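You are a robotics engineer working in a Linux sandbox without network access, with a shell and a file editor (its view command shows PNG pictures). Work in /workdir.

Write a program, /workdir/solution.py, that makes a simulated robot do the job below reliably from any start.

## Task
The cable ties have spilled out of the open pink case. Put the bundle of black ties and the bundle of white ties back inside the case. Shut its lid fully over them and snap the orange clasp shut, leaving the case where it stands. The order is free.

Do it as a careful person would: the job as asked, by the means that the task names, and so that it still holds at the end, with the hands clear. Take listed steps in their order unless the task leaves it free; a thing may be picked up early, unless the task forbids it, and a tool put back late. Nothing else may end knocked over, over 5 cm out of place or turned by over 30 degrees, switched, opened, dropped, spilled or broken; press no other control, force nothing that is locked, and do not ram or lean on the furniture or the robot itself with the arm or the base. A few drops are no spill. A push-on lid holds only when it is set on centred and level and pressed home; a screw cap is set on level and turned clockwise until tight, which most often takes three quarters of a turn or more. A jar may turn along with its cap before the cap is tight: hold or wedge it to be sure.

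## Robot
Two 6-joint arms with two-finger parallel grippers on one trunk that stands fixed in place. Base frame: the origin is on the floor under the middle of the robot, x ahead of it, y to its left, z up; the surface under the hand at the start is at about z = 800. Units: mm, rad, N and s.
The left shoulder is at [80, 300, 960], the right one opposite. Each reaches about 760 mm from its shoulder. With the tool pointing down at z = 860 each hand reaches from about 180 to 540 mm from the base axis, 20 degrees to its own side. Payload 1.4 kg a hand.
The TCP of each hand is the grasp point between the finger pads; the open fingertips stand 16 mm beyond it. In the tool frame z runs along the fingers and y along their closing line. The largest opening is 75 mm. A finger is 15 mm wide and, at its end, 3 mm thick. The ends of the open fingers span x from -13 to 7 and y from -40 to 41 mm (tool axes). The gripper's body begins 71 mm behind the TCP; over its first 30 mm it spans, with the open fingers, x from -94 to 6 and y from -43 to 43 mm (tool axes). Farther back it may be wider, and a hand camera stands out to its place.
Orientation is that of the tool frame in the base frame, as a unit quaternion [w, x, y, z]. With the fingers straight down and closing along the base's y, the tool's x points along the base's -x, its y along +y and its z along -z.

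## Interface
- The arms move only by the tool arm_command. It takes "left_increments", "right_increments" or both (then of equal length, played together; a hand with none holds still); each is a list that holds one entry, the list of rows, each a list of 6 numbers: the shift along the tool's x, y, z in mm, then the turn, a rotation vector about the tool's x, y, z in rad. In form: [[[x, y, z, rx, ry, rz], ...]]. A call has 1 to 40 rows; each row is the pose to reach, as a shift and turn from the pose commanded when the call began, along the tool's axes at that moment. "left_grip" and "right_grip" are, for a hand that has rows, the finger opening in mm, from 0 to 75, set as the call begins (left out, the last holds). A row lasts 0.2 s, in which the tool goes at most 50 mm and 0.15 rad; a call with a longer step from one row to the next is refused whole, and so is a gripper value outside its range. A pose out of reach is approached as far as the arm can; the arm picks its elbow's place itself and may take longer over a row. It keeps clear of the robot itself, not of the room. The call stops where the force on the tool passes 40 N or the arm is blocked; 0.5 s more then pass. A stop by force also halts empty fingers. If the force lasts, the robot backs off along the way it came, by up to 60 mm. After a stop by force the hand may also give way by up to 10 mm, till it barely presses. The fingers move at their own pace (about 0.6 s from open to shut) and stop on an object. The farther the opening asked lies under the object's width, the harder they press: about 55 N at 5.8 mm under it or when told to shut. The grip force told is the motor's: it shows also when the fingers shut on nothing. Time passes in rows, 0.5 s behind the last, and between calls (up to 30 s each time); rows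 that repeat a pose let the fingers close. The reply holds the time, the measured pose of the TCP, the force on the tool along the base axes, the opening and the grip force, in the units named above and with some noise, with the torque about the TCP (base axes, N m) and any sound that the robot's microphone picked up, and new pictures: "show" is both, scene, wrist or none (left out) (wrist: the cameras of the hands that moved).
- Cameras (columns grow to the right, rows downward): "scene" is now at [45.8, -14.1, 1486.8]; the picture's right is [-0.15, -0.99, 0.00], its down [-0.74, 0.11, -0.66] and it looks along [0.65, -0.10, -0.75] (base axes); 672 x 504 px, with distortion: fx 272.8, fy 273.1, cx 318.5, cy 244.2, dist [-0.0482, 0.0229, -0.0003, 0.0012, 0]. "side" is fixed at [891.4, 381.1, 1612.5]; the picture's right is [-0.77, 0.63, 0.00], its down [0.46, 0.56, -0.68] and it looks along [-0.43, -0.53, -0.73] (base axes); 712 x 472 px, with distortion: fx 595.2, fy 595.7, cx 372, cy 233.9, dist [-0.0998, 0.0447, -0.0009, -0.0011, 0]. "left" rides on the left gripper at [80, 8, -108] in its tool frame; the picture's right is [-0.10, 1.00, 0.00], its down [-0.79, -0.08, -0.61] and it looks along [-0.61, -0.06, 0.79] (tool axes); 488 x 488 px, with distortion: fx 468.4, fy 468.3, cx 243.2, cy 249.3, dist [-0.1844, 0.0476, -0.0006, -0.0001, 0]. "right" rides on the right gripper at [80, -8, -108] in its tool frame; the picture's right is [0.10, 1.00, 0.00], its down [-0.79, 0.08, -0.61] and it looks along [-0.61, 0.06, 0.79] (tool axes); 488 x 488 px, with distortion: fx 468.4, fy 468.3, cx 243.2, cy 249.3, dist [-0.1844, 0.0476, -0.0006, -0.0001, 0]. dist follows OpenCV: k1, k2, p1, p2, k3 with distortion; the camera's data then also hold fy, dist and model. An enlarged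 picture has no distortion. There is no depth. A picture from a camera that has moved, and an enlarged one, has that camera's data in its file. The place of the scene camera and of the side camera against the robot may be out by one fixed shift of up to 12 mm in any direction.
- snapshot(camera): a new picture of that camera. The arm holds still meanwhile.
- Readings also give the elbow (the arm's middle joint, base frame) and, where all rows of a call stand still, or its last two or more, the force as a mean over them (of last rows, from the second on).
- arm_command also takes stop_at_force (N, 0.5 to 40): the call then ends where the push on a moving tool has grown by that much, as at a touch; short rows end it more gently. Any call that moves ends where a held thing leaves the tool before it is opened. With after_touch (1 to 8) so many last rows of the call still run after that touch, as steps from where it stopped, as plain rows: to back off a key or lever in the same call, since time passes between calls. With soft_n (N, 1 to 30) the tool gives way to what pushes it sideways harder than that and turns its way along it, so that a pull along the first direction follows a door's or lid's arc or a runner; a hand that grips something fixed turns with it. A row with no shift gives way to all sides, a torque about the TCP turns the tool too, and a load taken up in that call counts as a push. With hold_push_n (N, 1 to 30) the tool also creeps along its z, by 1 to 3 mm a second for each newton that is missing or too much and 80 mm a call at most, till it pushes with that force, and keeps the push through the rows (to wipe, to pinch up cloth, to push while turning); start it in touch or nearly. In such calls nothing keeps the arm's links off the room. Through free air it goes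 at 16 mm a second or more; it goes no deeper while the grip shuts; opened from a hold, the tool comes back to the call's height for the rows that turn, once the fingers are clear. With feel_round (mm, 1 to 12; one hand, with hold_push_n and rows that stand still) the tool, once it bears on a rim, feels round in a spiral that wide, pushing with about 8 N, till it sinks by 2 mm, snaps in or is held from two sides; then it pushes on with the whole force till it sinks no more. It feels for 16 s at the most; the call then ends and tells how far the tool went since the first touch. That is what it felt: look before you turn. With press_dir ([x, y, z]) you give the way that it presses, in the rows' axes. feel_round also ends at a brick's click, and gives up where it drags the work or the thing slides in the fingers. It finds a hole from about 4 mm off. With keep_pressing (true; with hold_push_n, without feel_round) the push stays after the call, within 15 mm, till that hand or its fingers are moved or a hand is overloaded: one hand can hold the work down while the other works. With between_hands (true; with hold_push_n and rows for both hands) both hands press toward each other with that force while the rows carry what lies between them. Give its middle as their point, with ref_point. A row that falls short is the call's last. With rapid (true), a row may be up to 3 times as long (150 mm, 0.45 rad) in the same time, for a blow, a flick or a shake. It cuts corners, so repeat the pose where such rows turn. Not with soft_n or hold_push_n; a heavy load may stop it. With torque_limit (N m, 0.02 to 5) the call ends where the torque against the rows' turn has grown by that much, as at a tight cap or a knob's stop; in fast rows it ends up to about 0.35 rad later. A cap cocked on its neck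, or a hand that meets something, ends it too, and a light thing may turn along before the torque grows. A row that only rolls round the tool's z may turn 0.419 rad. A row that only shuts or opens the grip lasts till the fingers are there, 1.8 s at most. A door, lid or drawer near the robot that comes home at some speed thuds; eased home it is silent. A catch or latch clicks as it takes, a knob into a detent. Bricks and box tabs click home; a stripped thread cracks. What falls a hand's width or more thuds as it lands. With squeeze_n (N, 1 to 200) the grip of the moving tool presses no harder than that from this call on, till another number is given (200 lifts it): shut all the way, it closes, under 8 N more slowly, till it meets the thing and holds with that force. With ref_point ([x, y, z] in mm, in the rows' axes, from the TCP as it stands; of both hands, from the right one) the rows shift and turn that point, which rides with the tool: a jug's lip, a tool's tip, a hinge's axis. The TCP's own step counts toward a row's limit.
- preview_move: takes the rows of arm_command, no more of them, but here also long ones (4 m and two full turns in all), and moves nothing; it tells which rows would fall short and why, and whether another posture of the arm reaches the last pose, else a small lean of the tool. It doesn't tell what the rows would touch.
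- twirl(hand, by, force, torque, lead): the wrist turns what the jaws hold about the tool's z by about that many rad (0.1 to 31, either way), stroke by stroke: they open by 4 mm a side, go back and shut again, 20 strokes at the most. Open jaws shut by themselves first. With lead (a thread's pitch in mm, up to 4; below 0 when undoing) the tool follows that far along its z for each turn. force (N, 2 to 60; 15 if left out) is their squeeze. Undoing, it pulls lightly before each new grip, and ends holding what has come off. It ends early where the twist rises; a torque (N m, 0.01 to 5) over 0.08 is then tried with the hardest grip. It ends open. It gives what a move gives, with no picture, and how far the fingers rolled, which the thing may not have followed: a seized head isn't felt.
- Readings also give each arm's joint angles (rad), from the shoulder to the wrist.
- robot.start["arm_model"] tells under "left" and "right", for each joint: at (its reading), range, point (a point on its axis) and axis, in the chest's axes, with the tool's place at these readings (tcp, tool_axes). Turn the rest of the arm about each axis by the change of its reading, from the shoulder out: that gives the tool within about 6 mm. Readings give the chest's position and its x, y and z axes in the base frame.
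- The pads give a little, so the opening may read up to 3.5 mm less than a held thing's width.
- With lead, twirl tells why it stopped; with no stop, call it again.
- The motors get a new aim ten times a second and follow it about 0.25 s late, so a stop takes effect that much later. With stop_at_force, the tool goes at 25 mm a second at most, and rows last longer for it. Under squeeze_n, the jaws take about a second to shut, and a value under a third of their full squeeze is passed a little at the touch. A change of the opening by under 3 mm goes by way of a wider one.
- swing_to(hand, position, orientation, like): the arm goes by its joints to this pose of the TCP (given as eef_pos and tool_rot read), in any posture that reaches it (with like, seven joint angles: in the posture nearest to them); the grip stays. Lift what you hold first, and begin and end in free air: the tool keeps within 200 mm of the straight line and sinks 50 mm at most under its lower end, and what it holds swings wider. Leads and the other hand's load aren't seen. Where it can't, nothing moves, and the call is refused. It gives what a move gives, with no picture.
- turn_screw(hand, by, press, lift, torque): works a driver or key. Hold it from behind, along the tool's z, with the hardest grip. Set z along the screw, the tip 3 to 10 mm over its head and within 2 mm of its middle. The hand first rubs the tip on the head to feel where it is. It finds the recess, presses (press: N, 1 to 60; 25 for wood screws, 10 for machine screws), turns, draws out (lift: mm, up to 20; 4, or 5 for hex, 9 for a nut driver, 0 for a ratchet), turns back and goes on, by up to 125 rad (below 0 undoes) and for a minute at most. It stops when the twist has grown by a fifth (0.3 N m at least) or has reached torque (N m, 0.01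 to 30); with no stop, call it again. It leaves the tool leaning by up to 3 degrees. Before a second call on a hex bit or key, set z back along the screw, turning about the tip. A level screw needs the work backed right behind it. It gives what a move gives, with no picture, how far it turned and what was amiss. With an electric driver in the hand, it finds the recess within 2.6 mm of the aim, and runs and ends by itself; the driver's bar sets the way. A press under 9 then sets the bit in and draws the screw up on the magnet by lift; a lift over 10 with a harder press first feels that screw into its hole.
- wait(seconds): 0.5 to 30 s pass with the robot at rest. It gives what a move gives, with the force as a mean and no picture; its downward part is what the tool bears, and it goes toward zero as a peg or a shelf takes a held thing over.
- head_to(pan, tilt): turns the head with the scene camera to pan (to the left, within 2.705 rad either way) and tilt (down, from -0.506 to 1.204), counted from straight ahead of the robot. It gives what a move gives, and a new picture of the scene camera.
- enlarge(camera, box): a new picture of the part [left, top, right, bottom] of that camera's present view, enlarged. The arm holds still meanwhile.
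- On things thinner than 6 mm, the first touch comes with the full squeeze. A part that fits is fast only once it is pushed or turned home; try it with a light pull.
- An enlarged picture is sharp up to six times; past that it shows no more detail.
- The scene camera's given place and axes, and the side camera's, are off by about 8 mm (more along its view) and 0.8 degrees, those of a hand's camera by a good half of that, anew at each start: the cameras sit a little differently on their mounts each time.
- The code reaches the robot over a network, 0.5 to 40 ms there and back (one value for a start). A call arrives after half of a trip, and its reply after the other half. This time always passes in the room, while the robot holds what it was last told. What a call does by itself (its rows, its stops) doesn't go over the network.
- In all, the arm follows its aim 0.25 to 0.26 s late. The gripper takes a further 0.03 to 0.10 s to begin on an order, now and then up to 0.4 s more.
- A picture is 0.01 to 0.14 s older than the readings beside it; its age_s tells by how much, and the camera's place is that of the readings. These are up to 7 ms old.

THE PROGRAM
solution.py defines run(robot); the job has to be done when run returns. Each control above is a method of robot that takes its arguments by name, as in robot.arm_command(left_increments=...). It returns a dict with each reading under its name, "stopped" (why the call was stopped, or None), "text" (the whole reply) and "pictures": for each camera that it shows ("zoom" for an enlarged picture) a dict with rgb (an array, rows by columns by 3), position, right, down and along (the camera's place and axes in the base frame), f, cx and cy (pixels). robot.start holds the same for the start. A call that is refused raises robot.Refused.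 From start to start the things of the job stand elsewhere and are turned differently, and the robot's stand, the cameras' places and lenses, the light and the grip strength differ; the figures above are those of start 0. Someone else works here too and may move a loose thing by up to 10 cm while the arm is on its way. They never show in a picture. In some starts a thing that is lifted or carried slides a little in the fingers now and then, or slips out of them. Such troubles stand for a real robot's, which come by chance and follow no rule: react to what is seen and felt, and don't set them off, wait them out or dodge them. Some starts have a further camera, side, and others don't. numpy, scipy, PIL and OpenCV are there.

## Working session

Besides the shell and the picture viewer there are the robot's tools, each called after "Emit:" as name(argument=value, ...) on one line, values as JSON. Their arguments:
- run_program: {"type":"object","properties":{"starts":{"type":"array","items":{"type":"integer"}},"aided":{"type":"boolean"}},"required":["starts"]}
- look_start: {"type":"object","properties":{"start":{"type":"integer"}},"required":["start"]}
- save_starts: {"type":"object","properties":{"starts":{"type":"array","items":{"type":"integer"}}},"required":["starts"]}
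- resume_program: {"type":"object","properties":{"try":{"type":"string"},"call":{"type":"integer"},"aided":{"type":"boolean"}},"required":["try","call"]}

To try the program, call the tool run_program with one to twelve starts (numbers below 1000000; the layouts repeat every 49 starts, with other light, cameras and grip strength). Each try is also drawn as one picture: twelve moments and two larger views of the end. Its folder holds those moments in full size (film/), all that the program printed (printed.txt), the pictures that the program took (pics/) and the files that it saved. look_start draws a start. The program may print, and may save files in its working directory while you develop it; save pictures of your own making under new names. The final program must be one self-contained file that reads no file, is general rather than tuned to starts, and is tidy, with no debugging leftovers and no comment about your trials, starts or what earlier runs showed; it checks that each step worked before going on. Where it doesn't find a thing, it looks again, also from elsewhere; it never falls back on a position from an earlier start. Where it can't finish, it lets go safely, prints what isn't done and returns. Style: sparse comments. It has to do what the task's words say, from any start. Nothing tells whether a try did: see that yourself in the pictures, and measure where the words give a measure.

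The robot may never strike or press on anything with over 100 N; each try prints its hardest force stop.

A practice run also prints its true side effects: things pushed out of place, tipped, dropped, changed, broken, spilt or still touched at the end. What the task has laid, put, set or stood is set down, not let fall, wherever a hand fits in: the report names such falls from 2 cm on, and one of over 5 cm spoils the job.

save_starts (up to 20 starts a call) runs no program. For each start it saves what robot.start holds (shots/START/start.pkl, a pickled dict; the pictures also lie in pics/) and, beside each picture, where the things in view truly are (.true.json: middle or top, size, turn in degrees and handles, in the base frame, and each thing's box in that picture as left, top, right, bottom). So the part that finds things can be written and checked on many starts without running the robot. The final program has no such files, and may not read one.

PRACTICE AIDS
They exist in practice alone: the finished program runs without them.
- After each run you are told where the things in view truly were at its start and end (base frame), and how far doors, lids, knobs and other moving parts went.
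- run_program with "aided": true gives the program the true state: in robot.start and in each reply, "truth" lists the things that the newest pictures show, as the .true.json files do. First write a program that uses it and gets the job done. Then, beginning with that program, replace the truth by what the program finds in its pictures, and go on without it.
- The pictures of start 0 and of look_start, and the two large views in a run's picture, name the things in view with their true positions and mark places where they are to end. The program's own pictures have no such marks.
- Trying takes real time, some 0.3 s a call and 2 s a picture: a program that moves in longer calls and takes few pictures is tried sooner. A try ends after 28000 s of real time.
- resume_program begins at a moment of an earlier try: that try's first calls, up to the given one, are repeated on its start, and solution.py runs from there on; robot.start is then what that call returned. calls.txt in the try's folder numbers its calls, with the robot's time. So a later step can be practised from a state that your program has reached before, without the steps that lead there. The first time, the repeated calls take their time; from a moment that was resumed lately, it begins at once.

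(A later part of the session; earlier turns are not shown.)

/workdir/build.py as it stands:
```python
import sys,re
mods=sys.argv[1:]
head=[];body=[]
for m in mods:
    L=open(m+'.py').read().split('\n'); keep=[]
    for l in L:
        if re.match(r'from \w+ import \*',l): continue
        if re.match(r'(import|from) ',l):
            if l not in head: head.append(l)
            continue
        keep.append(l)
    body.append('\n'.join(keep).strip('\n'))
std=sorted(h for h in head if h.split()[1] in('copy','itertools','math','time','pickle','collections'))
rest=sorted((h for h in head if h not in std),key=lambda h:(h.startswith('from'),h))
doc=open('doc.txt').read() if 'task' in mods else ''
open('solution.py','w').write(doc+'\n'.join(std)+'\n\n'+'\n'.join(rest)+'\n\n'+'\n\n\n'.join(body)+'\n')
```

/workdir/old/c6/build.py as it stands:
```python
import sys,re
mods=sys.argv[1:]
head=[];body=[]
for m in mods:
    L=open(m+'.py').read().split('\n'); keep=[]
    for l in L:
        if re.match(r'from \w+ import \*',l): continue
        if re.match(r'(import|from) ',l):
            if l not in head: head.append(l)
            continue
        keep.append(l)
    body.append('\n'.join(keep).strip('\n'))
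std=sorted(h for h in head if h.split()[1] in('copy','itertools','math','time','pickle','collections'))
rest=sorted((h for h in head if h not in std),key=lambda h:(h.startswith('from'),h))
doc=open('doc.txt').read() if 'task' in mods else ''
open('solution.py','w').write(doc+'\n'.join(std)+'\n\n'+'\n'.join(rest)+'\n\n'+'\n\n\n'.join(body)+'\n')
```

```bash
cd /workdir && cat plan.py
```

```text
import numpy as np
from world import *

TIP = np.array([2.3, 0.0, 16.0])
LENS, GAZE = np.array([80.0, 0.0, -108.0]), unit([-0.61, 0, 0.79])
FINGER_EDGES = np.array([[(x, 2.7 * s, 16), (root, 6.5 * s, -5)] for x, root in ((-3, -21.9), (7.7, 7.7)) for s in (-1, 1)])
BUNDLE_POINTS = block((-66, -33, 0, 33, 66), (-9, 9), (0,))
OPEN, PICK_GAP, DROP_GAP = 75, 48, 36
CLASP_END = (108.1, 0, 47.3)
MIDWAY = np.array([430.0, 0.0, TABLE + 6])


def apply(R, v):
    return (R @ np.asarray(v, float)[..., None])[..., 0]


def flipped(R):
    return np.swapaxes(R, -1, -2)


def along(p, way, distances):
    return p[..., None, :] + np.array(distances)[:, None] * way[..., None, :]


def backward(R):
    return unit(UP - R[..., 2])


def aimed(arm, p, tilt, swing, roll):
    """Tool axes tilted away from the arm's shoulder, swung to the side and rolled."""
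    d = p - arm.model.base
    return turn(2, np.arctan2(d[..., 1], d[..., 0])) @ turn(1, -tilt) @ turn(0, swing) @ DOWN_TOOL @ turn(2, roll)


def apart(R, other):
    return np.arccos(np.clip(((R * other).sum((-1, -2)) - 1) / 2, -1, 1))


def plan_look(world, arm, points, hint=None, distance=240, margin=0):
    """A pose from which the hand's camera has the points in open view, turned much like hint."""
    middle = points.mean(0)
    hint = aimed(arm, middle, 0.3, 0, 0) if hint is None else hint
    gap = OPEN if arm.held is None else arm.gap
    hand = hand_balls(arm.side, gap)[:-3] - [*LENS, 0]

    def pose(x):
        R = aimed(arm, middle, *x.T[:3])
        return middle - apply(R, LENS + x[:, 3:4] * unit(GAZE + np.c_[x[:, 4:], 0 * x[:, 0]])), R

    def cost(x):
        p, R = pose(x)
        sight = points - (p + R @ LENS)[:, None]
        line = points[:, None] - np.linspace(0.06, 0.9, 16)[:, None] * sight[:, :, None]
        body, lid, _ = case_distances(world.case, line)
        blocked = np.minimum(body + 4, lid).min(-1) < 3
        if world.other is not None:
            blocked |= world.from_other(line).min(-1) < 0
        rays = unit(sight @ R)
        blocked |= (np.linalg.norm(np.cross(rays[:, :, None], hand[:, :3]), axis=-1) < hand[:, 3] + 5).any(-1) | (rays @ GAZE < 0.9)
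        return (strain(world.shortfall(arm, p[:, None], R[:, None], gap) + 12 + margin) + 40 * blocked.mean(-1)
                + 4 * apart(R, hint) + np.abs(x[:, 3:] - [distance, 0, 0]) @ [0.04, 14, 14] + 30 * np.maximum((R @ GAZE)[:, 2] + 0.8, 0))

    x, c = search([(-0.4, 1.1), (-0.7, 0.7), (-1.9, 1.9), (185, 420), (-0.3, 0.25), (-0.25, 0.25)], cost, 700, 25)
    return [v[0] for v in pose(x[None])], c


def plan_way(world, arm, goal, gap):
    """Joint vectors that lead round everything to goal."""
    share = np.linspace(0, 1, 9)[:, None]
    usual = max(world.crowding(arm, np.array([arm.aim, goal]), gap).max() + 1, -14)

    def cost(via):
        q = np.concatenate([arm.aim + share[1:] * (via[:, None] - arm.aim), goal + share[1:-1] * (via[:, None] - goal)], 1)
        detour = np.linalg.norm(via - arm.aim, axis=1) + np.linalg.norm(via - goal, axis=1)
        return np.maximum(world.crowding(arm, q, gap) - usual, 0).sum(1) + 8 * detour + 4 * np.abs(via - halfway).sum(1)

    halfway = (arm.aim + goal) / 2
    if world.crowding(arm, np.linspace(arm.aim, goal, 25), gap).max() <= usual:
        return [goal]
    reach = np.array([0.6, 0.9, 0.8, 0.8, 0.4, 0.8])
    spans = np.c_[np.maximum(halfway - reach, arm.model.low + 0.1), np.minimum(halfway + reach, arm.model.high - 0.1)]
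    spans[2, 0] = max(spans[2, 0], 0.3)
    return [search(spans, cost, 400)[0], goal]


GRASPS = [(-56, 56), (-1, 1), (-0.25, 0.25), (-0.45, 0.45), (0, 1)]
LAYS = [(-14, 14), (-32, 32), (0, 20), (-0.3, 0.3), (-0.15, 0.15), (-0.95, 0.95), (0, 1)]


def grasp(bundle, x):
    """Tool pose on a bundle, and the bundle's middle and axes in the tool once it is gripped."""
    offset, tilt, lean, skew, flip = x.T
    A = bundle.R @ turn(2, skew)
    R = A @ turn(0, lean) @ turn(1, tilt) @ turn(2, np.pi * (flip > 0.5)) @ DOWN_TOOL
    spot, normal = bundle.p + offset[..., None] * bundle.R[:, 0], bundle.R[:, 2]
    p = spot + (np.abs(normal @ R) @ [5.4, PICK_GAP / 2, 0] - 5)[..., None] * normal - R @ TIP
    return p, R, apply(flipped(R), spot - offset[..., None] * A[..., 0] - p), flipped(R) @ A


def grasp_cost(world, arm, colour, x):
    p, R, middle, axes = grasp(world.bundles[colour], x)
    lack = world.shortfall(arm, along(p, backward(R), [0, 25, 60]), R[:, None], PICK_GAP, skip=colour)
    return strain(lack) + np.abs(x[:, :4]) @ [0.06, 3, 16, 8], middle, axes


def lay(case, middle, axes, x):
    """Tool pose that holds a bundle just over the floor of the case."""
    ahead, across, height, yaw, pitch, roll, flip = x.T
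    R = turn(2, case.yaw + yaw + np.pi * (flip > 0.5)) @ turn(1, pitch) @ turn(0, roll) @ flipped(axes)
    rise = 12.5 + height + 12 * np.abs(np.sin(roll)) + 66 * np.abs(pitch)
    return case.world(np.stack([ahead, across, rise], -1)) - apply(R, middle), R


def lay_cost(world, arm, colour, middle, axes, x):
    p, R = lay(world.case, middle, axes, x)
    held = np.broadcast_to((middle[..., None, :] + BUNDLE_POINTS @ flipped(axes))[..., None, :, :], (len(x), 1, 10, 3))
    lack = world.shortfall(arm, along(p, UP, [0, 22, 55]), R[:, None], DROP_GAP, held=held, skip=colour)
    return strain(lack) + np.abs(x[:, :6]) @ [0.15, 0, 0.4, 4, 25, 4] + 0.12 * np.abs(np.abs(x[:, 1]) - 21)


def plan_carry(world, arm, colour, seed=None):
    def cost(x):
        c, middle, axes = grasp_cost(world, arm, colour, x[:, :5])
        return c + lay_cost(world, arm, colour, middle, axes, x[:, 5:])

    return search(GRASPS + LAYS, cost, 2000 if seed is None else 300, 11, seed)


def drag(arm, bundle, x):
    """Poses that hook the closed fingers over a bundle and draw it along. Also gives, for steps on the way, the
    bundle's middle, its yaw, and its angle to the pull."""
    offset, heading, length, tilt, swing, roll = x.T
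    spot = bundle.p + offset[..., None] * bundle.R[:, 0]
    home = (MIDWAY - bundle.p)[:2]
    heading = heading + np.arctan2(home[1], home[0])
    way = turn(2, heading)[..., 0]
    steps = length[..., None] * np.array([0, 0.33, 0.67, 1])
    # The dragged point leads and the rest swings in behind it like a trailer.
    angle = wrap(bundle.yaw + np.pi * (offset < 0) - heading)[..., None]
    angles = 2 * np.arctan(np.tan(angle / 2) * np.exp(-steps * (np.abs(offset) / (offset ** 2 + 50 ** 2))[..., None]))
    yaws = heading[..., None] + angles
    spots = spot[..., None, :] + steps[..., None] * way[..., None, :]
    middles = spots - np.abs(offset)[..., None, None] * turn(2, yaws)[..., 0]
    R = aimed(arm, bundle.p, tilt, swing, roll)
    low = 5.4 * np.abs(R[..., 2, 0]) + 2.7 * np.abs(R[..., 2, 1])
    lead = 8 + 10 * np.clip(-dot(R[..., 2], way) / -R[..., 2, 2], 0, 1.4)
    tips = spots - lead[..., None, None] * way[..., None, :] + (low - 4)[..., None, None] * UP
    start = tips[..., :1, :] - 6 * way[..., None, :]
    tips = np.concatenate([start + 50 * backward(R)[..., None, :], start, tips[..., 1:, :]], -2)
    return tips - (R @ TIP)[..., None, :], R, middles, yaws, angles


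def plan_drag(world, arm, colour):
    def cost(x):
        p, R, middles, yaws, angles = drag(arm, world.bundles[colour], x)
        lack = world.shortfall(arm, p, R[:, None], 0, skip=colour)
        rub = world.clearance(middles[:, 1:, None] + BUNDLE_POINTS @ turn(2, -yaws[:, 1:])).min((1, 2))
        slip = np.maximum(0.75 - np.abs(np.sin(angles)).min(1), 0)
        hemmed = np.maximum(70 - world.clearance(along(middles[:, -1], UP, [30, 80, 130])).min(1), 0)
        return (strain(lack) + 0.8 * np.maximum(10 - rub, 0) + 25 * slip + 0.2 * hemmed
                + 0.1 * np.linalg.norm(middles[:, -1] - MIDWAY, axis=1) + np.abs(x[:, [0, 3, 4]]) @ [0.03, 4, 3])

    return search([(-55, 55), (-1.2, 1.2), (40, 190), (0, 1.05), (-0.6, 0.6), (-1.9, 1.9)], cost, 2000, 20)


def bearing(frame, R, depth):
    """Sets the fingers against a face that looks along frame's x, depth below its top edge. Gives the TCP's offset
    from that edge, the way off the contact, and how far the fingers lean over the edge and so bear on it instead."""
    A = flipped(frame) @ R
    tips, roots = np.moveaxis(FINGER_EDGES @ flipped(A)[..., None, :, :], -2, 0)
    down = np.concatenate([tips - roots, A[..., None, :, 2]], -2)
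    over = np.maximum(np.arctan2(down[..., 0], -down[..., 2]), 0)
    aside = 0.5 * down[..., 1] / np.maximum(np.hypot(down[..., 0], down[..., 2]), np.abs(down[..., 1]))
    offsets = np.asarray(depth)[..., None, None] * np.stack([np.sin(over), aside, -np.cos(over)], -1)[..., :4, :] - tips
    off = turn(1, -over[..., 4])[..., 0]
    first = np.exp(dot(offsets, off[..., None, :]))
    first /= first.sum(-1, keepdims=True)
    return apply(frame, (first[..., None] * offsets).sum(-2)), apply(frame, off), dot(first, over[..., :4])


def lid_sweep(arm, case, x):
    """Poses that come down behind the lid and carry it shut with the closed fingers, and the lid's angles."""
    ahead, depth, tilt, tilt_end, swing, roll = x.T[..., None]
    share = np.r_[1, 1, np.linspace(1, 0, 10)]
    angles = case.lid * share
    R = aimed(arm, case.p, tilt_end + (tilt - tilt_end) * share, swing, roll)
    axes = case.R @ turn(0, -angles)
    offset, off, _ = bearing(axes[..., [2, 0, 1]] * [1, -1, -1], R, depth)
    p = case.world(Case.HINGE) + axes @ [0, -114.5, 8.6] + ahead[..., None] * case.R[:, 0] + offset
    p[..., :2, :] += 28 * off[..., :2, :]
    p[..., 0, :] += 45 * backward(R[..., 0, :, :])
    return p, R, angles


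def plan_lid(world, arm):
    def cost(x):
        p, R, angles = lid_sweep(arm, world.case, x)
        lack = np.maximum(world.shortfall(arm, p[:, :2], R[:, :2], 0),
                          world.shortfall(arm, p[:, 2::3], R[:, 2::3], 0, touch='lid', lid=angles[2::3, None]))
        return strain(lack) + np.abs(x - [0, 24, 0.1, 0.1, 0, 0]) @ [0, 0.2, 5, 4, 4, 1] + 0.15 * np.abs(np.abs(x[:, 0]) - 45)

    return search([(-80, 80), (10, 35), (-0.4, 1.2), (-0.4, 1.1), (-0.8, 0.8), (-1.9, 1.9)], cost, 2000, 12)


def hook(arm, case, x):
    """Poses that get the closed fingers behind the clasp's end and carry it shut, its angles, and the fingers' lean."""
    depth, tilt, swing, roll = x.T[..., None]
    angles = case.clasp * np.r_[1, 1, np.linspace(1, 0, 7), 0]
    frames = case.R @ turn(1, angles)
    R = aimed(arm, case.world(Case.PIVOT), tilt, swing, roll)
    offset, off, over = bearing(frames, R, depth)
    # Fingers that lean far over the clasp meet its lip before its outer edge.
    p = case.on_clasp(CLASP_END, angles) + offset + 9.3 * np.maximum(-dot(off, frames[..., 0]), 0)[..., None] * off
    p -= np.outer([-7, -7, *np.linspace(3, 7, 7), 0], case.R[:, 0])
    p[..., 0, :] += 40 * backward(R[..., 0, :, :])
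    p[..., -1, :] += 8 * off[..., -1, :]
    return p, R, angles, over[..., 0]


def plan_hook(world, arm):
    def cost(x):
        p, R, angles, over = hook(arm, world.case, x)
        lack = np.maximum(world.shortfall(arm, p[:, :1], R, 0),
                          world.shortfall(arm, p[:, [1, 3, 5, 8]], R, 0, touch='clasp', clasp=angles[[1, 3, 5, 8], None]) - 3)
        low = TABLE + 1.5 - (p[:, 1, 2] + (R[:, 0, 2] @ FINGER_EDGES[:, 0].T).min(-1))
        return (strain(lack) + 3 * np.maximum(low, 0) + 8 * np.maximum(over - 0.6, 0) + 160 * np.maximum(over - 1.97, 0)
                + 1.2 * np.abs(x[:, 0] - 12) + np.abs(x[:, 1:] - [0.2, 0, 0]) @ [1, 2, 0.3])

    return search([(3, 12), (-0.9, 1.1), (-1.1, 1.1), (-1.9, 1.9)], cost, 2000)


def hold(arm, case, x):
    """Poses over and on the shut lid, for the closed fingers to hold the case down."""
    ahead, across, tilt, swing, roll = x.T
    R = aimed(arm, case.p, tilt, swing, roll)
    rise = TIP[2] * R[..., 2, 2] + TIP[0] * R[..., 2, 0] - (R[..., 2, :] @ FINGER_EDGES[:, 0].T).min(-1)
    return along(case.world(np.stack([ahead, across, 44.6 + rise], -1)) - R @ TIP, UP, [45, 0]), R


def plan_hold(world, arm):
    def cost(x):
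        p, R = hold(arm, world.case, x)
        return strain(world.shortfall(arm, p, R[:, None], 0, touch='lid')) + np.abs(x - [-30, 0, 0, 0, 0]) @ [0.02, 0.08, 3, 3, 0.3]

    return search([(-78, 50), (-38, 38), (-0.5, 1.2), (-0.9, 0.9), (-1.9, 1.9)], cost, 1200)


def shove(arm, case, shift, x):
    """Poses that push the shut case by one end, in line with its middle; the shift they give, and the fingers' lean."""
    across, depth, tilt, swing, roll = x.T
    frame = case.R @ turn(2, np.pi * (shift @ case.R[:, 0] > 0))
    R = aimed(arm, case.p, tilt, swing, roll)
    offset, _, over = bearing(frame, R, depth)
    lever = 96.5 * frame[:, 0] + across[..., None] * frame[:, 1]
    gained = unit(lever) * dot(unit(lever), shift)[..., None]
    p, off = case.p + lever + 44.6 * UP + offset, 10 * frame[:, 0]
    return np.stack([p + off + 40 * backward(R), p + off, p, p + gained, p + gained + off], -2), R, gained, over


def plan_shove(world, arm, shift):
    beyond = World(world.room, world.case.changed([*3 * shift[:2], 0, 0, 0]))

    def cost(x):
        p, R, gained, over = shove(arm, world.case, shift, x)
        lack = np.maximum(world.shortfall(arm, p[:, :3], R[:, None], 0, touch='lid body'),
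                          beyond.shortfall(arm, p[:, 3:], R[:, None], 0, touch='lid body'))
        return (strain(lack) + 0.4 * np.linalg.norm(shift - gained, axis=1) + 3 * over + 40 * np.maximum(over - 0.9, 0)
                + np.abs(x[:, 1:] - [20, 0.1, 0, 0]) @ [0.6, 1, 2, 0.3])

    return search([(-42, 42), (8, 20), (-0.5, 1.1), (-0.9, 0.9), (-1.9, 1.9)], cost, 1200)


def plan_clasp(world, arms):
    """The cost of shutting the clasp, the arm that hooks it, and the one that holds the case down, with its plan."""
    options = []
    for worker, holder in (arms, arms[::-1]):
        x, cost = plan_hook(world, worker)
        p, R, _, over = hook(worker, world.case, x)
        options.append((cost + 25 + 60 * max(over - 0.8, 0), worker, None, None))
        if cost < min(o[0] for o in options):
            y, more = plan_hold(world.beside(worker, p[[0, 1, -2]], R), holder)
            options.append((cost + more, worker, holder, y))
            if more > 12:
                y, more = plan_hold(world, holder)
                cost = plan_hook(world.beside(holder, *hold(holder, world.case, y)), worker)[1]
                options.append((cost + more, worker, holder, y))
    return min(options, key=lambda o: o[0])


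def plan_shift(world, arms, distances):
    """The least pull on the case, beside its clasp, that brings the clasp well within reach."""
    home, best = world.case, (np.inf, np.zeros(3))
    for distance in distances:
        toll = 0.3 * distance + 10 * (distance > 0)
        for across in (-36, 36)[:1 + (distance > 0)]:
            shift = distance * home.R @ unit([-96.5, across, 0])
            moved = World(world.room, home.changed([*shift[:2], 0, 0, 0]))
            rim = [world.room.distance(c.world(block((-95, 0, 95), (-55, 55), (8,)))).min() for c in (moved.case, home)]
            if toll + 18 < best[0] and rim[0] > min(rim[1], 12) - 1:
                pull = min(plan_shove(world, arm, shift)[1] for arm in arms) if distance else 0
                best = min(best, (toll + 0.5 * pull + plan_clasp(moved, arms)[0], shift), key=lambda o: o[0])
    return best[1]
```

```bash
cd /workdir && cat vision.py
```

```text
import copy
import cv2
import numpy as np
from kin import *


def solve(residual, sigma, scales=(None,), steps=6):
    """Gauss-Newton for offsets from zero with priors sigma; gives them and their covariance.
    Each scale narrows what counts as an inlier; without one, all residuals count and have a spread of 1."""
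    sigma = np.asarray(sigma, float)
    x = np.zeros(len(sigma))
    nudges = np.diag(np.clip(sigma, 1e-3, 1.0) * 0.01)
    for scale in scales:
        for _ in range(steps):
            r = residual(x)
            J = np.stack([(residual(x + n) - r) / n.sum() if s else 0 * r for n, s in zip(nudges, sigma)], 1)
            w = 1 / (1 + (r / scale) ** 2) ** 2 / scale ** 2 if scale else np.ones(len(r))
            prior = np.maximum(sigma, 1e-6) ** -2
            cov = np.linalg.inv(J.T @ (J * w[:, None]) + np.diag(prior))
            step = -cov @ (J.T @ (w * r) + prior * x)
            x = x + step
            if np.abs(J @ step).mean() < 0.03 * (scale or 1):
                break
    return x, cov


def search(spans, cost, first, enough=np.inf, seed=None):
    """The cheapest point found in a box, by random trials that gather round the best ones.
    A result that is near enough but not below it is searched for again at more length."""
    rng = np.random.default_rng(0)
    low, high = np.array(spans, float).T
    for count, rounds, shrink in ((first, 5, 0.65), (4000, 14, 0.85)):
        x = rng.uniform(low, high, (count, len(low)))
        if seed is not None:
            x[0] = seed
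        c = cost(x)
        for k in range(rounds):
            best = np.argsort(c)[:max(4, int(48 * shrink ** (1.6 * k)))]
            step = rng.normal(size=(400, len(low))) * (rng.random((400, len(low))) < 0.5) * (high - low) * 0.15 * shrink ** k
            trial = np.clip(x[rng.choice(best, 400)] + step, low, high)
            x, c = np.r_[x[best], trial], np.r_[c[best], cost(trial)]
        seed = x[c.argmin()]
        if not enough < c.min() < enough + 100:
            break
    return seed, c.min()


def sample(image, uv):
    uv = uv.astype(np.float32)
    return cv2.remap(image.astype(np.float32), uv[..., 0], uv[..., 1], cv2.INTER_LINEAR)


def ramp(v, low, high):
    return np.clip((v - low) / (high - low), 0, 1)


class View:
    """A picture with its camera, and its pixels sorted by colour."""

    def __init__(self, pic):
        self.rgb = cv2.GaussianBlur(pic['rgb'].astype(np.float32), (0, 0), 0.7)
        self.size = np.array(self.rgb.shape[1::-1])
        self.p = np.array(pic['position'], float)
        self.R = Rot.from_matrix(np.array([pic['right'], pic['down'], pic['along']], float).T).as_matrix()
        self.K = np.array([[pic['f'], 0, pic['cx']], [0, pic.get('fy', pic['f']), pic['cy']], [0, 0, 1]])
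        self.dist = np.array(pic.get('dist', np.zeros(5)), float)
        self.hidden = np.zeros(self.rgb.shape[:2], bool)
        r, g, b = np.moveaxis(self.rgb, -1, 0)
        total = r + g + b + 15
        self.blueness, self.redness, self.yellowness = (b - r) / total, (r - g) / total, (g - b) / total
        self.blue = (self.blueness > 0.125) & (b > g)
        self.warm = (self.redness > 0.06) & (self.blueness < -0.02) & (r > 50)
        self.orange, self.pink = self.warm & (self.yellowness > 0.08), self.warm & (self.yellowness < 0.04)
        self.light = total / (np.median(total[self.blue]) if self.blue.sum() > 500 else 330)

    def moved(self, turn, shift):
        other = copy.copy(self)
        other.R, other.p = turn @ self.R, self.p + shift
        return other

    def flat(self, uv):
        uv = np.asarray(uv, float).reshape(-1, 1, 2)
        if not len(uv):
            return np.zeros((0, 2))
        return cv2.undistortPointsIter(uv, self.K, self.dist, None, None, (3, 20, 1e-8)).reshape(-1, 2)

    def pixels(self, points):
        c = (np.asarray(points, float) - self.p) @ self.R
        n = c[..., :2] / np.maximum(c[..., 2:], 1.0)
        r2 = np.minimum(dot(n, n), 1.0 if self.dist[0] < -0.12 else 4.0)[..., None]
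        k1, k2, p1, p2, k3 = self.dist
        n = n * (1 + r2 * (k1 + r2 * (k2 + r2 * k3)) + 2 * (n @ [p2, p1])[..., None]) + r2 * [p2, p1]
        return np.clip(n * self.K[[0, 1], [0, 1]] + self.K[:2, 2], -9000, 9000)

    def on_plane(self, uv, z):
        n = self.flat(uv)
        rays = np.c_[n, np.ones(len(n))] @ self.R.T
        return self.p + rays * ((z - self.p[2]) / np.minimum(rays[:, 2:], -0.05))

    def covered(self, solids, grow=1):
        mask = np.zeros(self.hidden.shape, np.uint8)
        for v in solids:
            cv2.fillConvexPoly(mask, cv2.convexHull(self.pixels(v).astype(np.int32)), 1)
        return cv2.dilate(mask, np.ones((grow, grow), np.uint8)) > 0

    def hide(self, solids, grow=9):
        self.hidden = self.hidden | self.covered(solids, grow)


def outline(view, inside, outside, channel):
    """Sub-pixel points where the one mask borders on the other."""
    mask = cv2.morphologyEx(inside.astype(np.uint8), cv2.MORPH_OPEN, np.ones((3, 3), np.uint8))
    rings = [c[:, 0] for c in cv2.findContours(mask, cv2.RETR_LIST, cv2.CHAIN_APPROX_NONE)[0] if len(c) > 60]
    if not rings:
        return np.zeros((0, 2))
    uv = np.concatenate(rings)
    uv = uv[::max(2, len(uv) // 900)]
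    soft = cv2.GaussianBlur(mask.astype(np.float32), (0, 0), 1.5)
    normal = -unit(np.stack([cv2.Sobel(soft, -1, *d)[uv[:, 1], uv[:, 0]] for d in ((1, 0), (0, 1))], -1))
    t = np.arange(-4, 4.1, 0.5)
    across = uv[:, None] + normal[:, None] * t[:, None]
    good = (sample(outside, across)[:, -2:].min(1) > 0.5) & (sample(mask, across)[:, 0] > 0.5)
    good &= ~view.hidden[uv[:, 1], uv[:, 0]]
    drop = np.maximum(-np.diff(sample(channel, across), axis=1), 0) ** 2
    offset = drop @ (t[1:] - 0.25) / (drop.sum(1) + 1e-6)
    return view.flat((uv + normal * offset[:, None])[good])


def outside_by(solids, R, t, points):
    """Signed distance of picture points from the joint silhouette of convex solids."""
    best = np.full(len(points), np.inf)
    for v in solids:
        c = v @ R.T + t
        n = c[:, :2] / np.maximum(c[:, 2:], 5)
        hull = n[cv2.convexHull((n * 1000).astype(np.float32), returnPoints=False)[:, 0]]
        edge = np.roll(hull, -1, 0) - hull
        normal = unit(edge[:, ::-1] * [1, -1])
        best = np.minimum(best, (points @ normal.T - dot(hull, normal)).max(1))
    return best


def block(xs, ys, zs):
    return np.array([(x, y, z) for x in xs for y in ys for z in zs], float)


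def slab(half_x, half_y, zs, radius, bevels):
    a = np.linspace(0, np.pi / 2, 4)
    layers = ((zs[0], bevels[0]), (zs[0] + bevels[0], 0), (zs[1] - bevels[1], 0), (zs[1], bevels[1]))
    return np.concatenate([np.c_[sx * (half_x - radius + (radius - inset) * np.cos(a)),
                                 sy * (half_y - radius + (radius - inset) * np.sin(a)), z + 0 * a]
                           for z, inset in layers for sx in (-1, 1) for sy in (-1, 1)])


class Case:
    """The case's own frame: origin on the table under its middle, x toward the clasp, y toward the lid's hinge."""
    HINGE = np.array([0.0, 58.0, 36.0])
    PIVOT = np.array([98.0, 0.0, 16.0])
    LID_OPEN, CLASP_OPEN = np.radians([110, 70])
    BODY = [slab(95, 55, (0, 36), 12, (4.7, 1.3)), block((-64, -36), (56, 60), (34, 38)),
            block((36, 64), (56, 60), (34, 38))]
    LID = [slab(96.5, 56.5, (36.4, 44.6), 3.4, (1.7, 1.7)), block((-17.5, 17.5), (-68.5, -50), (38.6, 43.4)),
           block((90, 103.6), (-14.8, 14.8), (37.4, 42.1))]
    CLASP = [block((96, 100), (-16, 16), (14, 18)), block((98, 108), (-12.7, 12.7), (18.8, 19.6)),
             block((105.5, 107.8), (-12.6, 12.6), (19.6, 47)), block((98.4, 111.6), (-12.7, 12.7), (43.6, 47))]

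    def __init__(self, xy, yaw, lid=LID_OPEN, clasp=CLASP_OPEN):
        self.p, self.yaw, self.lid, self.clasp = np.array([xy[0], xy[1], TABLE]), yaw, lid, clasp
        self.R = rot([0, 0, yaw])

    def changed(self, x):
        return Case(self.p[:2] + x[:2], self.yaw + x[2], self.lid + x[3], self.clasp + x[4])

    def world(self, v):
        return np.asarray(v, float) @ self.R.T + self.p

    def local(self, v):
        return (v - self.p) @ self.R

    def covers(self, v):
        return (np.abs(self.local(v)[..., :2]) < [95, 54]).all(-1)

    def on_lid(self, v, angle=None):
        turn = rot([-(self.lid if angle is None else angle), 0, 0])
        return self.world((np.asarray(v, float) - self.HINGE) @ turn.T + self.HINGE)

    def on_clasp(self, v, angle=None):
        turn = rot(np.multiply.outer(self.clasp if angle is None else angle, [0, 1, 0]))
        return self.world((turn @ (np.asarray(v, float) - self.PIVOT)[..., None])[..., 0] + self.PIVOT)

    def pink(self):
        return [self.world(v) for v in self.BODY] + [self.on_lid(v) for v in self.LID]

    def orange(self):
        return [self.on_clasp(v) for v in self.CLASP]


class Fit:
    """The case's outline fitted to a picture. camera: how far its turn and place may be off; loose: likewise the
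    case's place, turn, lid and clasp. Holds the corrected view and case, and how much outline (mm) agrees."""

    def __init__(self, view, case, camera, loose, scales=(12, 4, 1.2)):
        r, g, b = np.moveaxis(view.rgb, -1, 0)
        rim = outline(view, view.warm, view.blue, r - b)
        seam = outline(view, view.orange, view.warm & ~view.orange, g - b)
        distance = np.linalg.norm(case.p - view.p)

        def residual(x):
            seen, c = view.moved(rot(x[:3]), x[3:6]), case.changed(x[6:])
            R, t = seen.R.T, -seen.R.T @ seen.p
            clasp = outside_by(c.orange(), R, t, np.r_[rim, seam])
            return distance * np.r_[np.minimum(outside_by(c.pink(), R, t, rim), clasp[:len(rim)]), clasp[len(rim):]]

        near = np.abs(residual(np.zeros(11))) < 6 * scales[0]
        rim, seam = rim[near[:len(rim)]], seam[near[len(rim):]]
        self.view, self.case, self.length, self.share = view, case, 0, 0.0
        if len(rim) >= 30:
            sigma = [camera[0]] * 3 + [camera[1]] * 3 + [loose[0], *loose]
            x, cov = solve(residual, sigma, scales)
            others = [x[10], *np.linspace(0, Case.CLASP_OPEN, 15) - case.clasp]
            best = others[np.argmin([np.minimum(np.abs(residual(np.r_[x[:10], a])), 3).sum() for a in others])]
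            if abs(best - x[10]) > 0.1:
                case = case.changed([0, 0, 0, 0, best])
                x, cov = solve(residual, sigma, scales)
            miss = np.abs(residual(x))[:len(rim)]
            self.view, self.case, self.cov = view.moved(rot(x[:3]), x[3:6]), case.changed(x[6:]), cov
            self.length = 4 * len(np.unique(np.floor(rim[miss < 1.5] * distance / 4), axis=0))
            self.share = (miss < 1.5).sum() / max(1, (miss < 25).sum())
        self.good = self.length > 170 and self.share > 0.55


def guess_cases(view, lids):
    """Rough poses of the case, best first, from the largest pink patch."""
    pink = cv2.morphologyEx((view.pink & (view.light > 0.45)).astype(np.uint8), cv2.MORPH_OPEN, np.ones((5, 5), np.uint8))
    count, labels, stats, _ = cv2.connectedComponentsWithStats(cv2.dilate(pink, np.ones((11, 11), np.uint8)))
    if count < 2:
        return []
    patch = (labels == 1 + np.argmax(stats[1:, 4])) & (pink > 0)
    middle = view.on_plane(np.argwhere(patch).mean(0)[::-1], TABLE + 40)[0]
    clasp = cv2.morphologyEx(view.orange.astype(np.uint8), cv2.MORPH_OPEN, np.ones((3, 3), np.uint8)) > 0
    found = []
    for lid in lids:
        for yaw in np.radians(np.arange(0, 360, 10)):
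            case = Case(middle, yaw, lid)
            for _ in range(2):
                mask = view.covered(case.pink())
                if mask.any():
                    shift = middle - view.on_plane(np.argwhere(mask).mean(0)[::-1], TABLE + 40)[0]
                    case = Case(case.p + shift, yaw, lid)
            mask = view.covered(case.pink())
            reach = view.covered([case.world(block((90, 135), (-25, 25), (0, 45)))])
            found.append(((mask & patch).sum() / (mask | patch).sum() + 0.05 * ((reach & clasp).sum() > 15), case))
    return [c for score, c in sorted(found, key=lambda f: -f[0]) if score > 0.4]


FINGER_RIM = np.array([(7.7, 6.5, -5), (7.7, 2.7, 16), (7.7, 0, 16), (-3, 0, 16), (-21, 0, -4)])


def fingertips(view, tcp, R, gap):
    """Where the two fingertips show in a hand camera's picture; None if they do not stand out."""
    grad = np.stack([cv2.Sobel(view.rgb, -1, 1, 0), cv2.Sobel(view.rgb, -1, 0, 1)], -1) / 8
    shifts = np.stack(np.meshgrid(np.arange(-45, 46.0), np.arange(-45, 46.0)), -1)
    found = []
    for side in (-1, 1):
        corners = view.pixels(tcp + ((FINGER_RIM + [0, gap / 2, 0]) * [1, side, 1]) @ R.T)
        score, count = 0, 0
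        for a, b in zip(corners, corners[1:]):
            normal = unit((b - a)[::-1] * [1, -1])
            strength = np.tanh(np.linalg.norm(grad @ normal, axis=-1) / 25)
            strength -= 0.5 * np.tanh(np.linalg.norm(grad @ unit(b - a), axis=-1) / 25)
            for uv in np.linspace(a, b, int(np.linalg.norm(b - a) / 2) + 3)[1:-1]:
                score, count = score + sample(strength, shifts + uv), count + 1
        fine = cv2.resize(score / count, None, fx=5, fy=5, interpolation=cv2.INTER_CUBIC)
        if fine.max() < 0.3:
            return None
        found.append(corners[2] + (np.array(np.unravel_index(fine.argmax(), fine.shape))[::-1] - 2) / 5 - 45)
    return view.flat(found)


class Bundle:
    HALF = 69.5

    def __init__(self, p, yaw, pitch=0.0, score=1.0):
        self.p, self.yaw, self.pitch, self.score = np.array(p, float), yaw, pitch, score
        self.R = turn(2, yaw) @ turn(1, pitch)

    def points(self):
        return self.p + np.outer(np.linspace(-self.HALF, self.HALF, 7), self.R[:, 0])


def resting(case, x):
    """Middles and pitches of bundles that lie over (x, y, yaw): on the table, in the case or on its rim."""
    s = np.linspace(-Bundle.HALF, Bundle.HALF, 20)
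    line = np.c_[x[:, :2], 0 * x[:, 0]][:, None] + s[:, None] * turn(2, x[:, 2])[:, None, :, 0]
    inside = case.covers(line)
    crossing = np.diff(inside, axis=1)
    rim = np.pad(crossing, ((0, 0), (1, 0))) & (s > 0) | np.pad(crossing, ((0, 0), (0, 1))) & (s < 0)
    ground = np.where(rim, 42, 6 + 3 * inside)
    slopes = (ground[:, None, 10:] - ground[:, :10, None]) / (s[10:] - s[:10, None])
    heights = (ground[:, :10, None] - slopes * s[:10, None]).reshape(len(x), -1)
    return np.c_[x[:, :2], TABLE + heights.max(1)], -np.arctan(slopes.reshape(len(x), -1)[np.arange(len(x)), heights.argmax(1)])


def bundle_weights(s, t):
    """For places along and across a bundle: how much each counts as the bundle, and as the strip on either side."""
    out = np.maximum(np.abs(t) - (5.0 + 7.5 * np.abs(s) / Bundle.HALF), np.abs(s) - Bundle.HALF)
    ring = ramp(out, 1, 5) * ramp(out, 14, 10)
    return [(w / w.sum()).astype(np.float32) for w in (ramp(out, 1, -1), ring * (t > 0), ring * (t < 0))]


def find_bundle(view, case, colour, centre, radius, allowed=None):
    """The best match for a bundle of that colour, with bare table or case round it, within radius of centre."""
    tint, light = (0.16, (0.85, 0.6)) if colour == 'black' else (0.11, (0.85, 1.15))
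    plain = ramp(np.abs(view.redness), tint, 0.65 * tint) * ramp(view.yellowness, 0.2, 0.1) * ramp(view.blueness, 0.19, 0.11)
    like = plain * ramp(view.light, *light)
    bare = np.maximum(ramp(view.blueness, 0.09, 0.14), view.warm) * (1 - like)
    blur = 1.3 * view.K[0, 0] / np.linalg.norm(np.r_[centre[:2], TABLE] - view.p)
    evidence = cv2.GaussianBlur((2 * np.dstack([like, bare, bare]) - 1) * ~view.hidden[..., None], (0, 0), blur)

    def score(ties, left, right):
        return 0.5 * ties + 0.4 * np.minimum(left, right) + 0.1 * np.maximum(left, right)

    def square(half):
        return np.meshgrid(*[3.0 * np.arange(-(half // 3), half // 3 + 1)] * 2)

    x, y = square(radius + 90)
    grid = np.stack([x + centre[0], y + centre[1], 0 * x + TABLE + 7], -1)
    tops, grid = cv2.split(sample(evidence, view.pixels(grid))), grid[30:-30, 30:-30]
    (x, y), yaws = square(90), np.radians(np.arange(0, 180, 6))
    scores = np.array([score(*[cv2.matchTemplate(top, w, cv2.TM_CCORR) for top, w in zip(tops, bundle_weights(
        x * np.cos(yaw) + y * np.sin(yaw), y * np.cos(yaw) - x * np.sin(yaw)))]) for yaw in yaws])
    if allowed:
        scores[:, ~allowed(grid)] = -1
    k, i, j = np.unravel_index(scores.argmax(), scores.shape)
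    rough = np.r_[grid[i, j, :2], yaws[k]]
    spots = block(np.arange(-82, 83, 4), np.arange(-24, 25, 3), (0,))
    weights = np.transpose(bundle_weights(*spots.T[:2]))

    def cost(x):
        p, pitch = resting(case, x)
        seen = sample(evidence, view.pixels(p[:, None] + spots @ np.swapaxes(turn(2, x[:, 2]) @ turn(1, pitch), 1, 2)))
        return 0.03 * (p[:, 2] > TABLE + 12) - score(*(seen * weights).sum(1).T)

    x, c = search(rough[:, None] + np.outer([30, 30, 0.3], [-1, 1]), cost, 1500, seed=rough)
    p, pitch = resting(case, x[None])
    return Bundle(p[0], x[2], pitch[0], -c)
```

```bash
cd /workdir && python3 build.py kin vision arm world plan task spy2 exp10 && python3 -c "import solution" && wc -l solution.py
```

```text
1545 solution.py
```

Emit:
run_program(starts=[42,1,13,20], aided=true)

```text
start 42: the program ran to its end; ended at 520 s after 173 calls; force stops 0; side effects: none; picture: runs/031_start42/film.png
truly, at the start (base frame, mm): black cable tie bundle middle [377.0, 68.0, 806.0], turned -84.0 degrees; pink case middle [702.0, -129.0, 818.0], turned -103.0 degrees; white cable tie bundle middle [726.0, 66.0, 806.0], turned -102.0 degrees; pink case lid middle [782.0, -148.0, 889.0], turned to 110.0 degrees (shut 0.0, open 110.0); orange case clasp middle [677.0, -239.0, 815.0], turned to 70.0 degrees (shut 0.0, open 70.0); wound stator middle [470.0, -329.0, 824.0], turned 178.0 degrees; green pen middle [340.0, 292.0, 804.0], turned -110.0 degrees; wound stator middle [514.0, -330.0, 861.0], turned -92.0 degrees; wound stator middle [425.0, -422.0, 824.0], turned 179.0 degrees; wound stator middle [469.0, -421.0, 861.0], turned -88.0 degrees; wound stator middle [558.0, -329.0, 898.0], turned 179.0 degrees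; wound stator middle [513.0, -422.0, 898.0], turned -180.0 degrees; wound stator middle [558.0, -330.0, 824.0], turned -89.0 degrees; wound stator middle [513.0, -422.0, 824.0], turned 179.0 degrees; wound stator middle [557.0, -423.0, 861.0], turned 178.0 degrees; wound stator middle [557.0, -421.0, 935.0], turned 179.0 degrees
truly, at the end (base frame, mm): black cable tie bundle middle [731.0, -133.0, 810.0], turned -97.0 degrees; pink case middle [705.0, -128.0, 818.0], turned -102.0 degrees; white cable tie bundle middle [698.0, -126.0, 818.0], turned -121.0 degrees; pink case lid middle [704.0, -128.0, 841.0], turned to -0.0 degrees (shut 0.0, open 110.0); orange case clasp middle [684.0, -230.0, 829.0], turned to 0.0 degrees (shut 0.0, open 70.0); wound stator middle [429.0, -514.0, 861.0], turned 179.0 degrees; wound stator middle [472.0, -513.0, 898.0], turned 179.0 degrees; wound stator middle [385.0, -514.0, 824.0], turned -88.0 degrees; wound stator middle [469.0, -421.0, 861.0], turned -88.0 degrees; wound stator middle [425.0, -422.0, 824.0], turned 179.0 degrees; wound stator middle [516.0, -515.0, 935.0], turned 178.0 degrees; green pen middle [340.0, 292.0, 804.0], turned -110.0 degrees; wound stator middle [513.0, -422.0, 898.0], turned -180.0 degrees; wound stator middle [414.0, -605.0, 861.0], turned -179.0 degrees; wound stator middle [458.0, -606.0, 898.0], turned 180.0 degrees; wound stator middle [370.0, -607.0, 824.0], turned 179.0 degrees
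truly, parts that move: pink case lid turns from 0 (shut) to 110 (open) degrees: 110 at the start, -0 to 110 on the way, -0 at the end; orange case clasp turns from 0 (shut) to 70 (open) degrees: 70 at the start, 0 to 70 on the way, 0 at the end; black-grip vice lever turns from 0 (shut) to 100 (open) degrees: 0 at the start, 0 to 0 on the way, 0 at the end; black-grip vice jaw slides from -14 (shut) to 2 (open) mm: -0 at the start, -0 to -0 on the way, -0 at the end

start 1: the program ran to its end; ended at 270 s after 104 calls; force stops 0; side effects: none; picture: runs/031_start1/film.png
truly, at the start (base frame, mm): black cable tie bundle middle [377.0, 193.0, 806.0], turned -59.0 degrees; pink case middle [583.0, 24.0, 818.0], turned -28.0 degrees; white cable tie bundle middle [591.0, 147.0, 806.0], turned 3.0 degrees; pink case lid middle [622.0, 97.0, 889.0], turned to 110.0 degrees (shut 0.0, open 110.0); orange case clasp middle [682.0, -29.0, 815.0], turned to 70.0 degrees (shut 0.0, open 70.0); wound stator middle [420.0, -329.0, 824.0], turned 178.0 degrees; wound stator middle [464.0, -330.0, 861.0], turned -92.0 degrees; green pen middle [342.0, 343.0, 804.0], turned -110.0 degrees; wound stator middle [508.0, -329.0, 898.0], turned 179.0 degrees; wound stator middle [419.0, -421.0, 861.0], turned -88.0 degrees; wound stator middle [508.0, -330.0, 824.0], turned -89.0 degrees; wound stator middle [375.0, -422.0, 824.0], turned 179.0 degrees; wound stator middle [463.0, -422.0, 898.0], turned -180.0 degrees; wound stator middle [463.0, -422.0, 824.0], turned 179.0 degrees; wound stator middle [552.0, -329.0, 861.0], turned 179.0 degrees; wound stator middle [507.0, -423.0, 861.0], turned 178.0 degrees
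truly, at the end (base frame, mm): black cable tie bundle middle [609.0, 48.0, 810.0], turned 143.0 degrees; pink case middle [594.0, 27.0, 818.0], turned -36.0 degrees; white cable tie bundle middle [590.0, 148.0, 806.0], turned 1.0 degrees; pink case lid middle [637.0, 85.0, 893.0], turned to 99.6 degrees (shut 0.0, open 110.0); orange case clasp middle [686.0, -39.0, 815.0], turned to 70.0 degrees (shut 0.0, open 70.0); wound stator middle [420.0, -329.0, 824.0], turned 178.0 degrees; wound stator middle [464.0, -330.0, 861.0], turned -92.0 degrees; wound stator middle [508.0, -329.0, 898.0], turned 179.0 degrees; green pen middle [342.0, 343.0, 804.0], turned -110.0 degrees; wound stator middle [552.0, -331.0, 935.0], turned 180.0 degrees; wound stator middle [419.0, -421.0, 861.0], turned -88.0 degrees; wound stator middle [375.0, -422.0, 824.0], turned 179.0 degrees; wound stator middle [463.0, -422.0, 898.0], turned -180.0 degrees; wound stator middle [508.0, -330.0, 824.0], turned -89.0 degrees; slotted stator middle [372.0, 600.0, 836.0], turned -149.0 degrees; wound stator middle [507.0, -421.0, 935.0], turned 179.0 degrees
truly, parts that move: pink case lid turns from 0 (shut) to 110 (open) degrees: 110 at the start, 99.6 to 110 on the way, 99.6 at the end; orange case clasp turns from 0 (shut) to 70 (open) degrees: 70 at the start, 70 to 70 on the way, 70 at the end; black-grip vice lever turns from 0 (shut) to 100 (open) degrees: 0 at the start, 0 to 0 on the way, 0 at the end; black-grip vice jaw slides from -14 (shut) to 2 (open) mm: -0 at the start, -0 to -0 on the way, -0 at the end
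Stopped: the white bundle was not found. Not done: putting the bundles in, shutting the lid, shutting the clasp.

start 13: the program ran to its end; ended at 332 s after 111 calls; force stops 0; side effects: none; picture: runs/031_start13/film.png
truly, at the start (base frame, mm): black cable tie bundle middle [417.0, 90.0, 806.0], turned -143.0 degrees; pink case middle [586.0, -164.0, 818.0], turned 51.0 degrees; white cable tie bundle middle [716.0, 82.0, 806.0], turned 74.0 degrees; pink case lid middle [523.0, -111.0, 889.0], turned to 110.0 degrees (shut 0.0, open 110.0); orange case clasp middle [657.0, -77.0, 815.0], turned to 70.0 degrees (shut 0.0, open 70.0); wound stator middle [420.0, -329.0, 824.0], turned 178.0 degrees; wound stator middle [464.0, -330.0, 861.0], turned -92.0 degrees; green pen middle [375.0, 292.0, 804.0], turned -110.0 degrees; wound stator middle [508.0, -329.0, 898.0], turned 179.0 degrees; wound stator middle [419.0, -421.0, 861.0], turned -88.0 degrees; wound stator middle [508.0, -330.0, 824.0], turned -89.0 degrees; wound stator middle [375.0, -422.0, 824.0], turned 179.0 degrees; wound stator middle [463.0, -422.0, 898.0], turned -180.0 degrees; wound stator middle [463.0, -422.0, 824.0], turned 179.0 degrees; wound stator middle [552.0, -329.0, 861.0], turned 179.0 degrees; wound stator middle [507.0, -423.0, 861.0], turned 178.0 degrees
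truly, at the end (base frame, mm): black cable tie bundle middle [601.0, -183.0, 810.0], turned -142.0 degrees; pink case middle [586.0, -165.0, 818.0], turned 51.0 degrees; white cable tie bundle middle [574.0, -152.0, 810.0], turned 38.0 degrees; pink case lid middle [587.0, -165.0, 841.0], turned to -0.0 degrees (shut 0.0, open 110.0); orange case clasp middle [652.0, -85.0, 829.0], turned to 0.0 degrees (shut 0.0, open 70.0); wound stator middle [422.0, -513.0, 898.0], turned 179.0 degrees; wound stator middle [379.0, -514.0, 861.0], turned 179.0 degrees; wound stator middle [419.0, -421.0, 861.0], turned -88.0 degrees; wound stator middle [466.0, -515.0, 935.0], turned 178.0 degrees; wound stator middle [463.0, -422.0, 898.0], turned -180.0 degrees; wound stator middle [375.0, -422.0, 824.0], turned 179.0 degrees; wound stator middle [335.0, -514.0, 824.0], turned -88.0 degrees; wound stator middle [507.0, -421.0, 935.0], turned 179.0 degrees; wound stator middle [509.0, -514.0, 972.0], turned 180.0 degrees; wound stator middle [408.0, -606.0, 898.0], turned 180.0 degrees; wound stator middle [364.0, -605.0, 861.0], turned -179.0 degrees
truly, parts that move: pink case lid turns from 0 (shut) to 110 (open) degrees: 110 at the start, -0 to 110 on the way, -0 at the end; orange case clasp turns from 0 (shut) to 70 (open) degrees: 70 at the start, 0 to 70 on the way, 0 at the end; black-grip vice lever turns from 0 (shut) to 100 (open) degrees: 0 at the start, 0 to 0 on the way, 0 at the end; black-grip vice jaw slides from -14 (shut) to 2 (open) mm: -0 at the start, -0 to -0 on the way, -0 at the end

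start 20: the program ran to its end; ended at 230 s after 74 calls; force stops 0; side effects: tie case was pushed out of place; picture: runs/031_start20/film.png
truly, at the start (base frame, mm): black cable tie bundle middle [360.0, 64.0, 806.0], turned 5.0 degrees; pink case middle [692.0, -195.0, 818.0], turned 93.0 degrees; white cable tie bundle middle [575.0, -29.0, 806.0], turned -86.0 degrees; pink case lid middle [610.0, -199.0, 889.0], turned to 110.0 degrees (shut 0.0, open 110.0); orange case clasp middle [686.0, -83.0, 815.0], turned to 70.0 degrees (shut 0.0, open 70.0); wound stator middle [420.0, -379.0, 824.0], turned 178.0 degrees; wound stator middle [464.0, -380.0, 861.0], turned -92.0 degrees; wound stator middle [508.0, -379.0, 898.0], turned 179.0 degrees; green pen middle [342.0, 199.0, 804.0], turned -110.0 degrees; wound stator middle [508.0, -380.0, 824.0], turned -89.0 degrees; wound stator middle [419.0, -471.0, 861.0], turned -88.0 degrees; wound stator middle [552.0, -379.0, 861.0], turned 179.0 degrees; wound stator middle [552.0, -381.0, 935.0], turned 180.0 degrees; wound stator middle [375.0, -472.0, 824.0], turned 179.0 degrees; wound stator middle [463.0, -472.0, 898.0], turned -180.0 degrees; wound stator middle [463.0, -472.0, 824.0], turned 179.0 degrees
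truly, at the end (base frame, mm): black cable tie bundle middle [768.0, -245.0, 810.0], turned -90.0 degrees; pink case middle [740.0, -242.0, 818.0], turned 89.0 degrees; white cable tie bundle middle [569.0, -31.0, 806.0], turned -94.0 degrees; pink case lid middle [661.0, -240.0, 891.0], turned to 106.6 degrees (shut 0.0, open 110.0); orange case clasp middle [742.0, -130.0, 815.0], turned to 70.0 degrees (shut 0.0, open 70.0); wound stator middle [419.0, -471.0, 861.0], turned -88.0 degrees; wound stator middle [463.0, -472.0, 898.0], turned -180.0 degrees; wound stator middle [422.0, -563.0, 898.0], turned 179.0 degrees; wound stator middle [375.0, -472.0, 824.0], turned 179.0 degrees; wound stator middle [379.0, -564.0, 861.0], turned 179.0 degrees; wound stator middle [466.0, -565.0, 935.0], turned 178.0 degrees; wound stator middle [507.0, -471.0, 935.0], turned 179.0 degrees; wound stator middle [335.0, -564.0, 824.0], turned -88.0 degrees; slotted stator middle [372.0, 550.0, 836.0], turned -149.0 degrees; wound stator middle [464.0, -380.0, 861.0], turned -92.0 degrees; wound stator middle [420.0, -379.0, 824.0], turned 178.0 degrees
truly, parts that move: pink case lid turns from 0 (shut) to 110 (open) degrees: 110 at the start, 101 to 110 on the way, 106.6 at the end; orange case clasp turns from 0 (shut) to 70 (open) degrees: 70 at the start, 70 to 70 on the way, 70 at the end; black-grip vice lever turns from 0 (shut) to 100 (open) degrees: 0 at the start, 0 to 0 on the way, 0 at the end
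Stopped: the white bundle is out of reach. Not done: putting the bundles in, shutting the lid, shutting the clasp.
```

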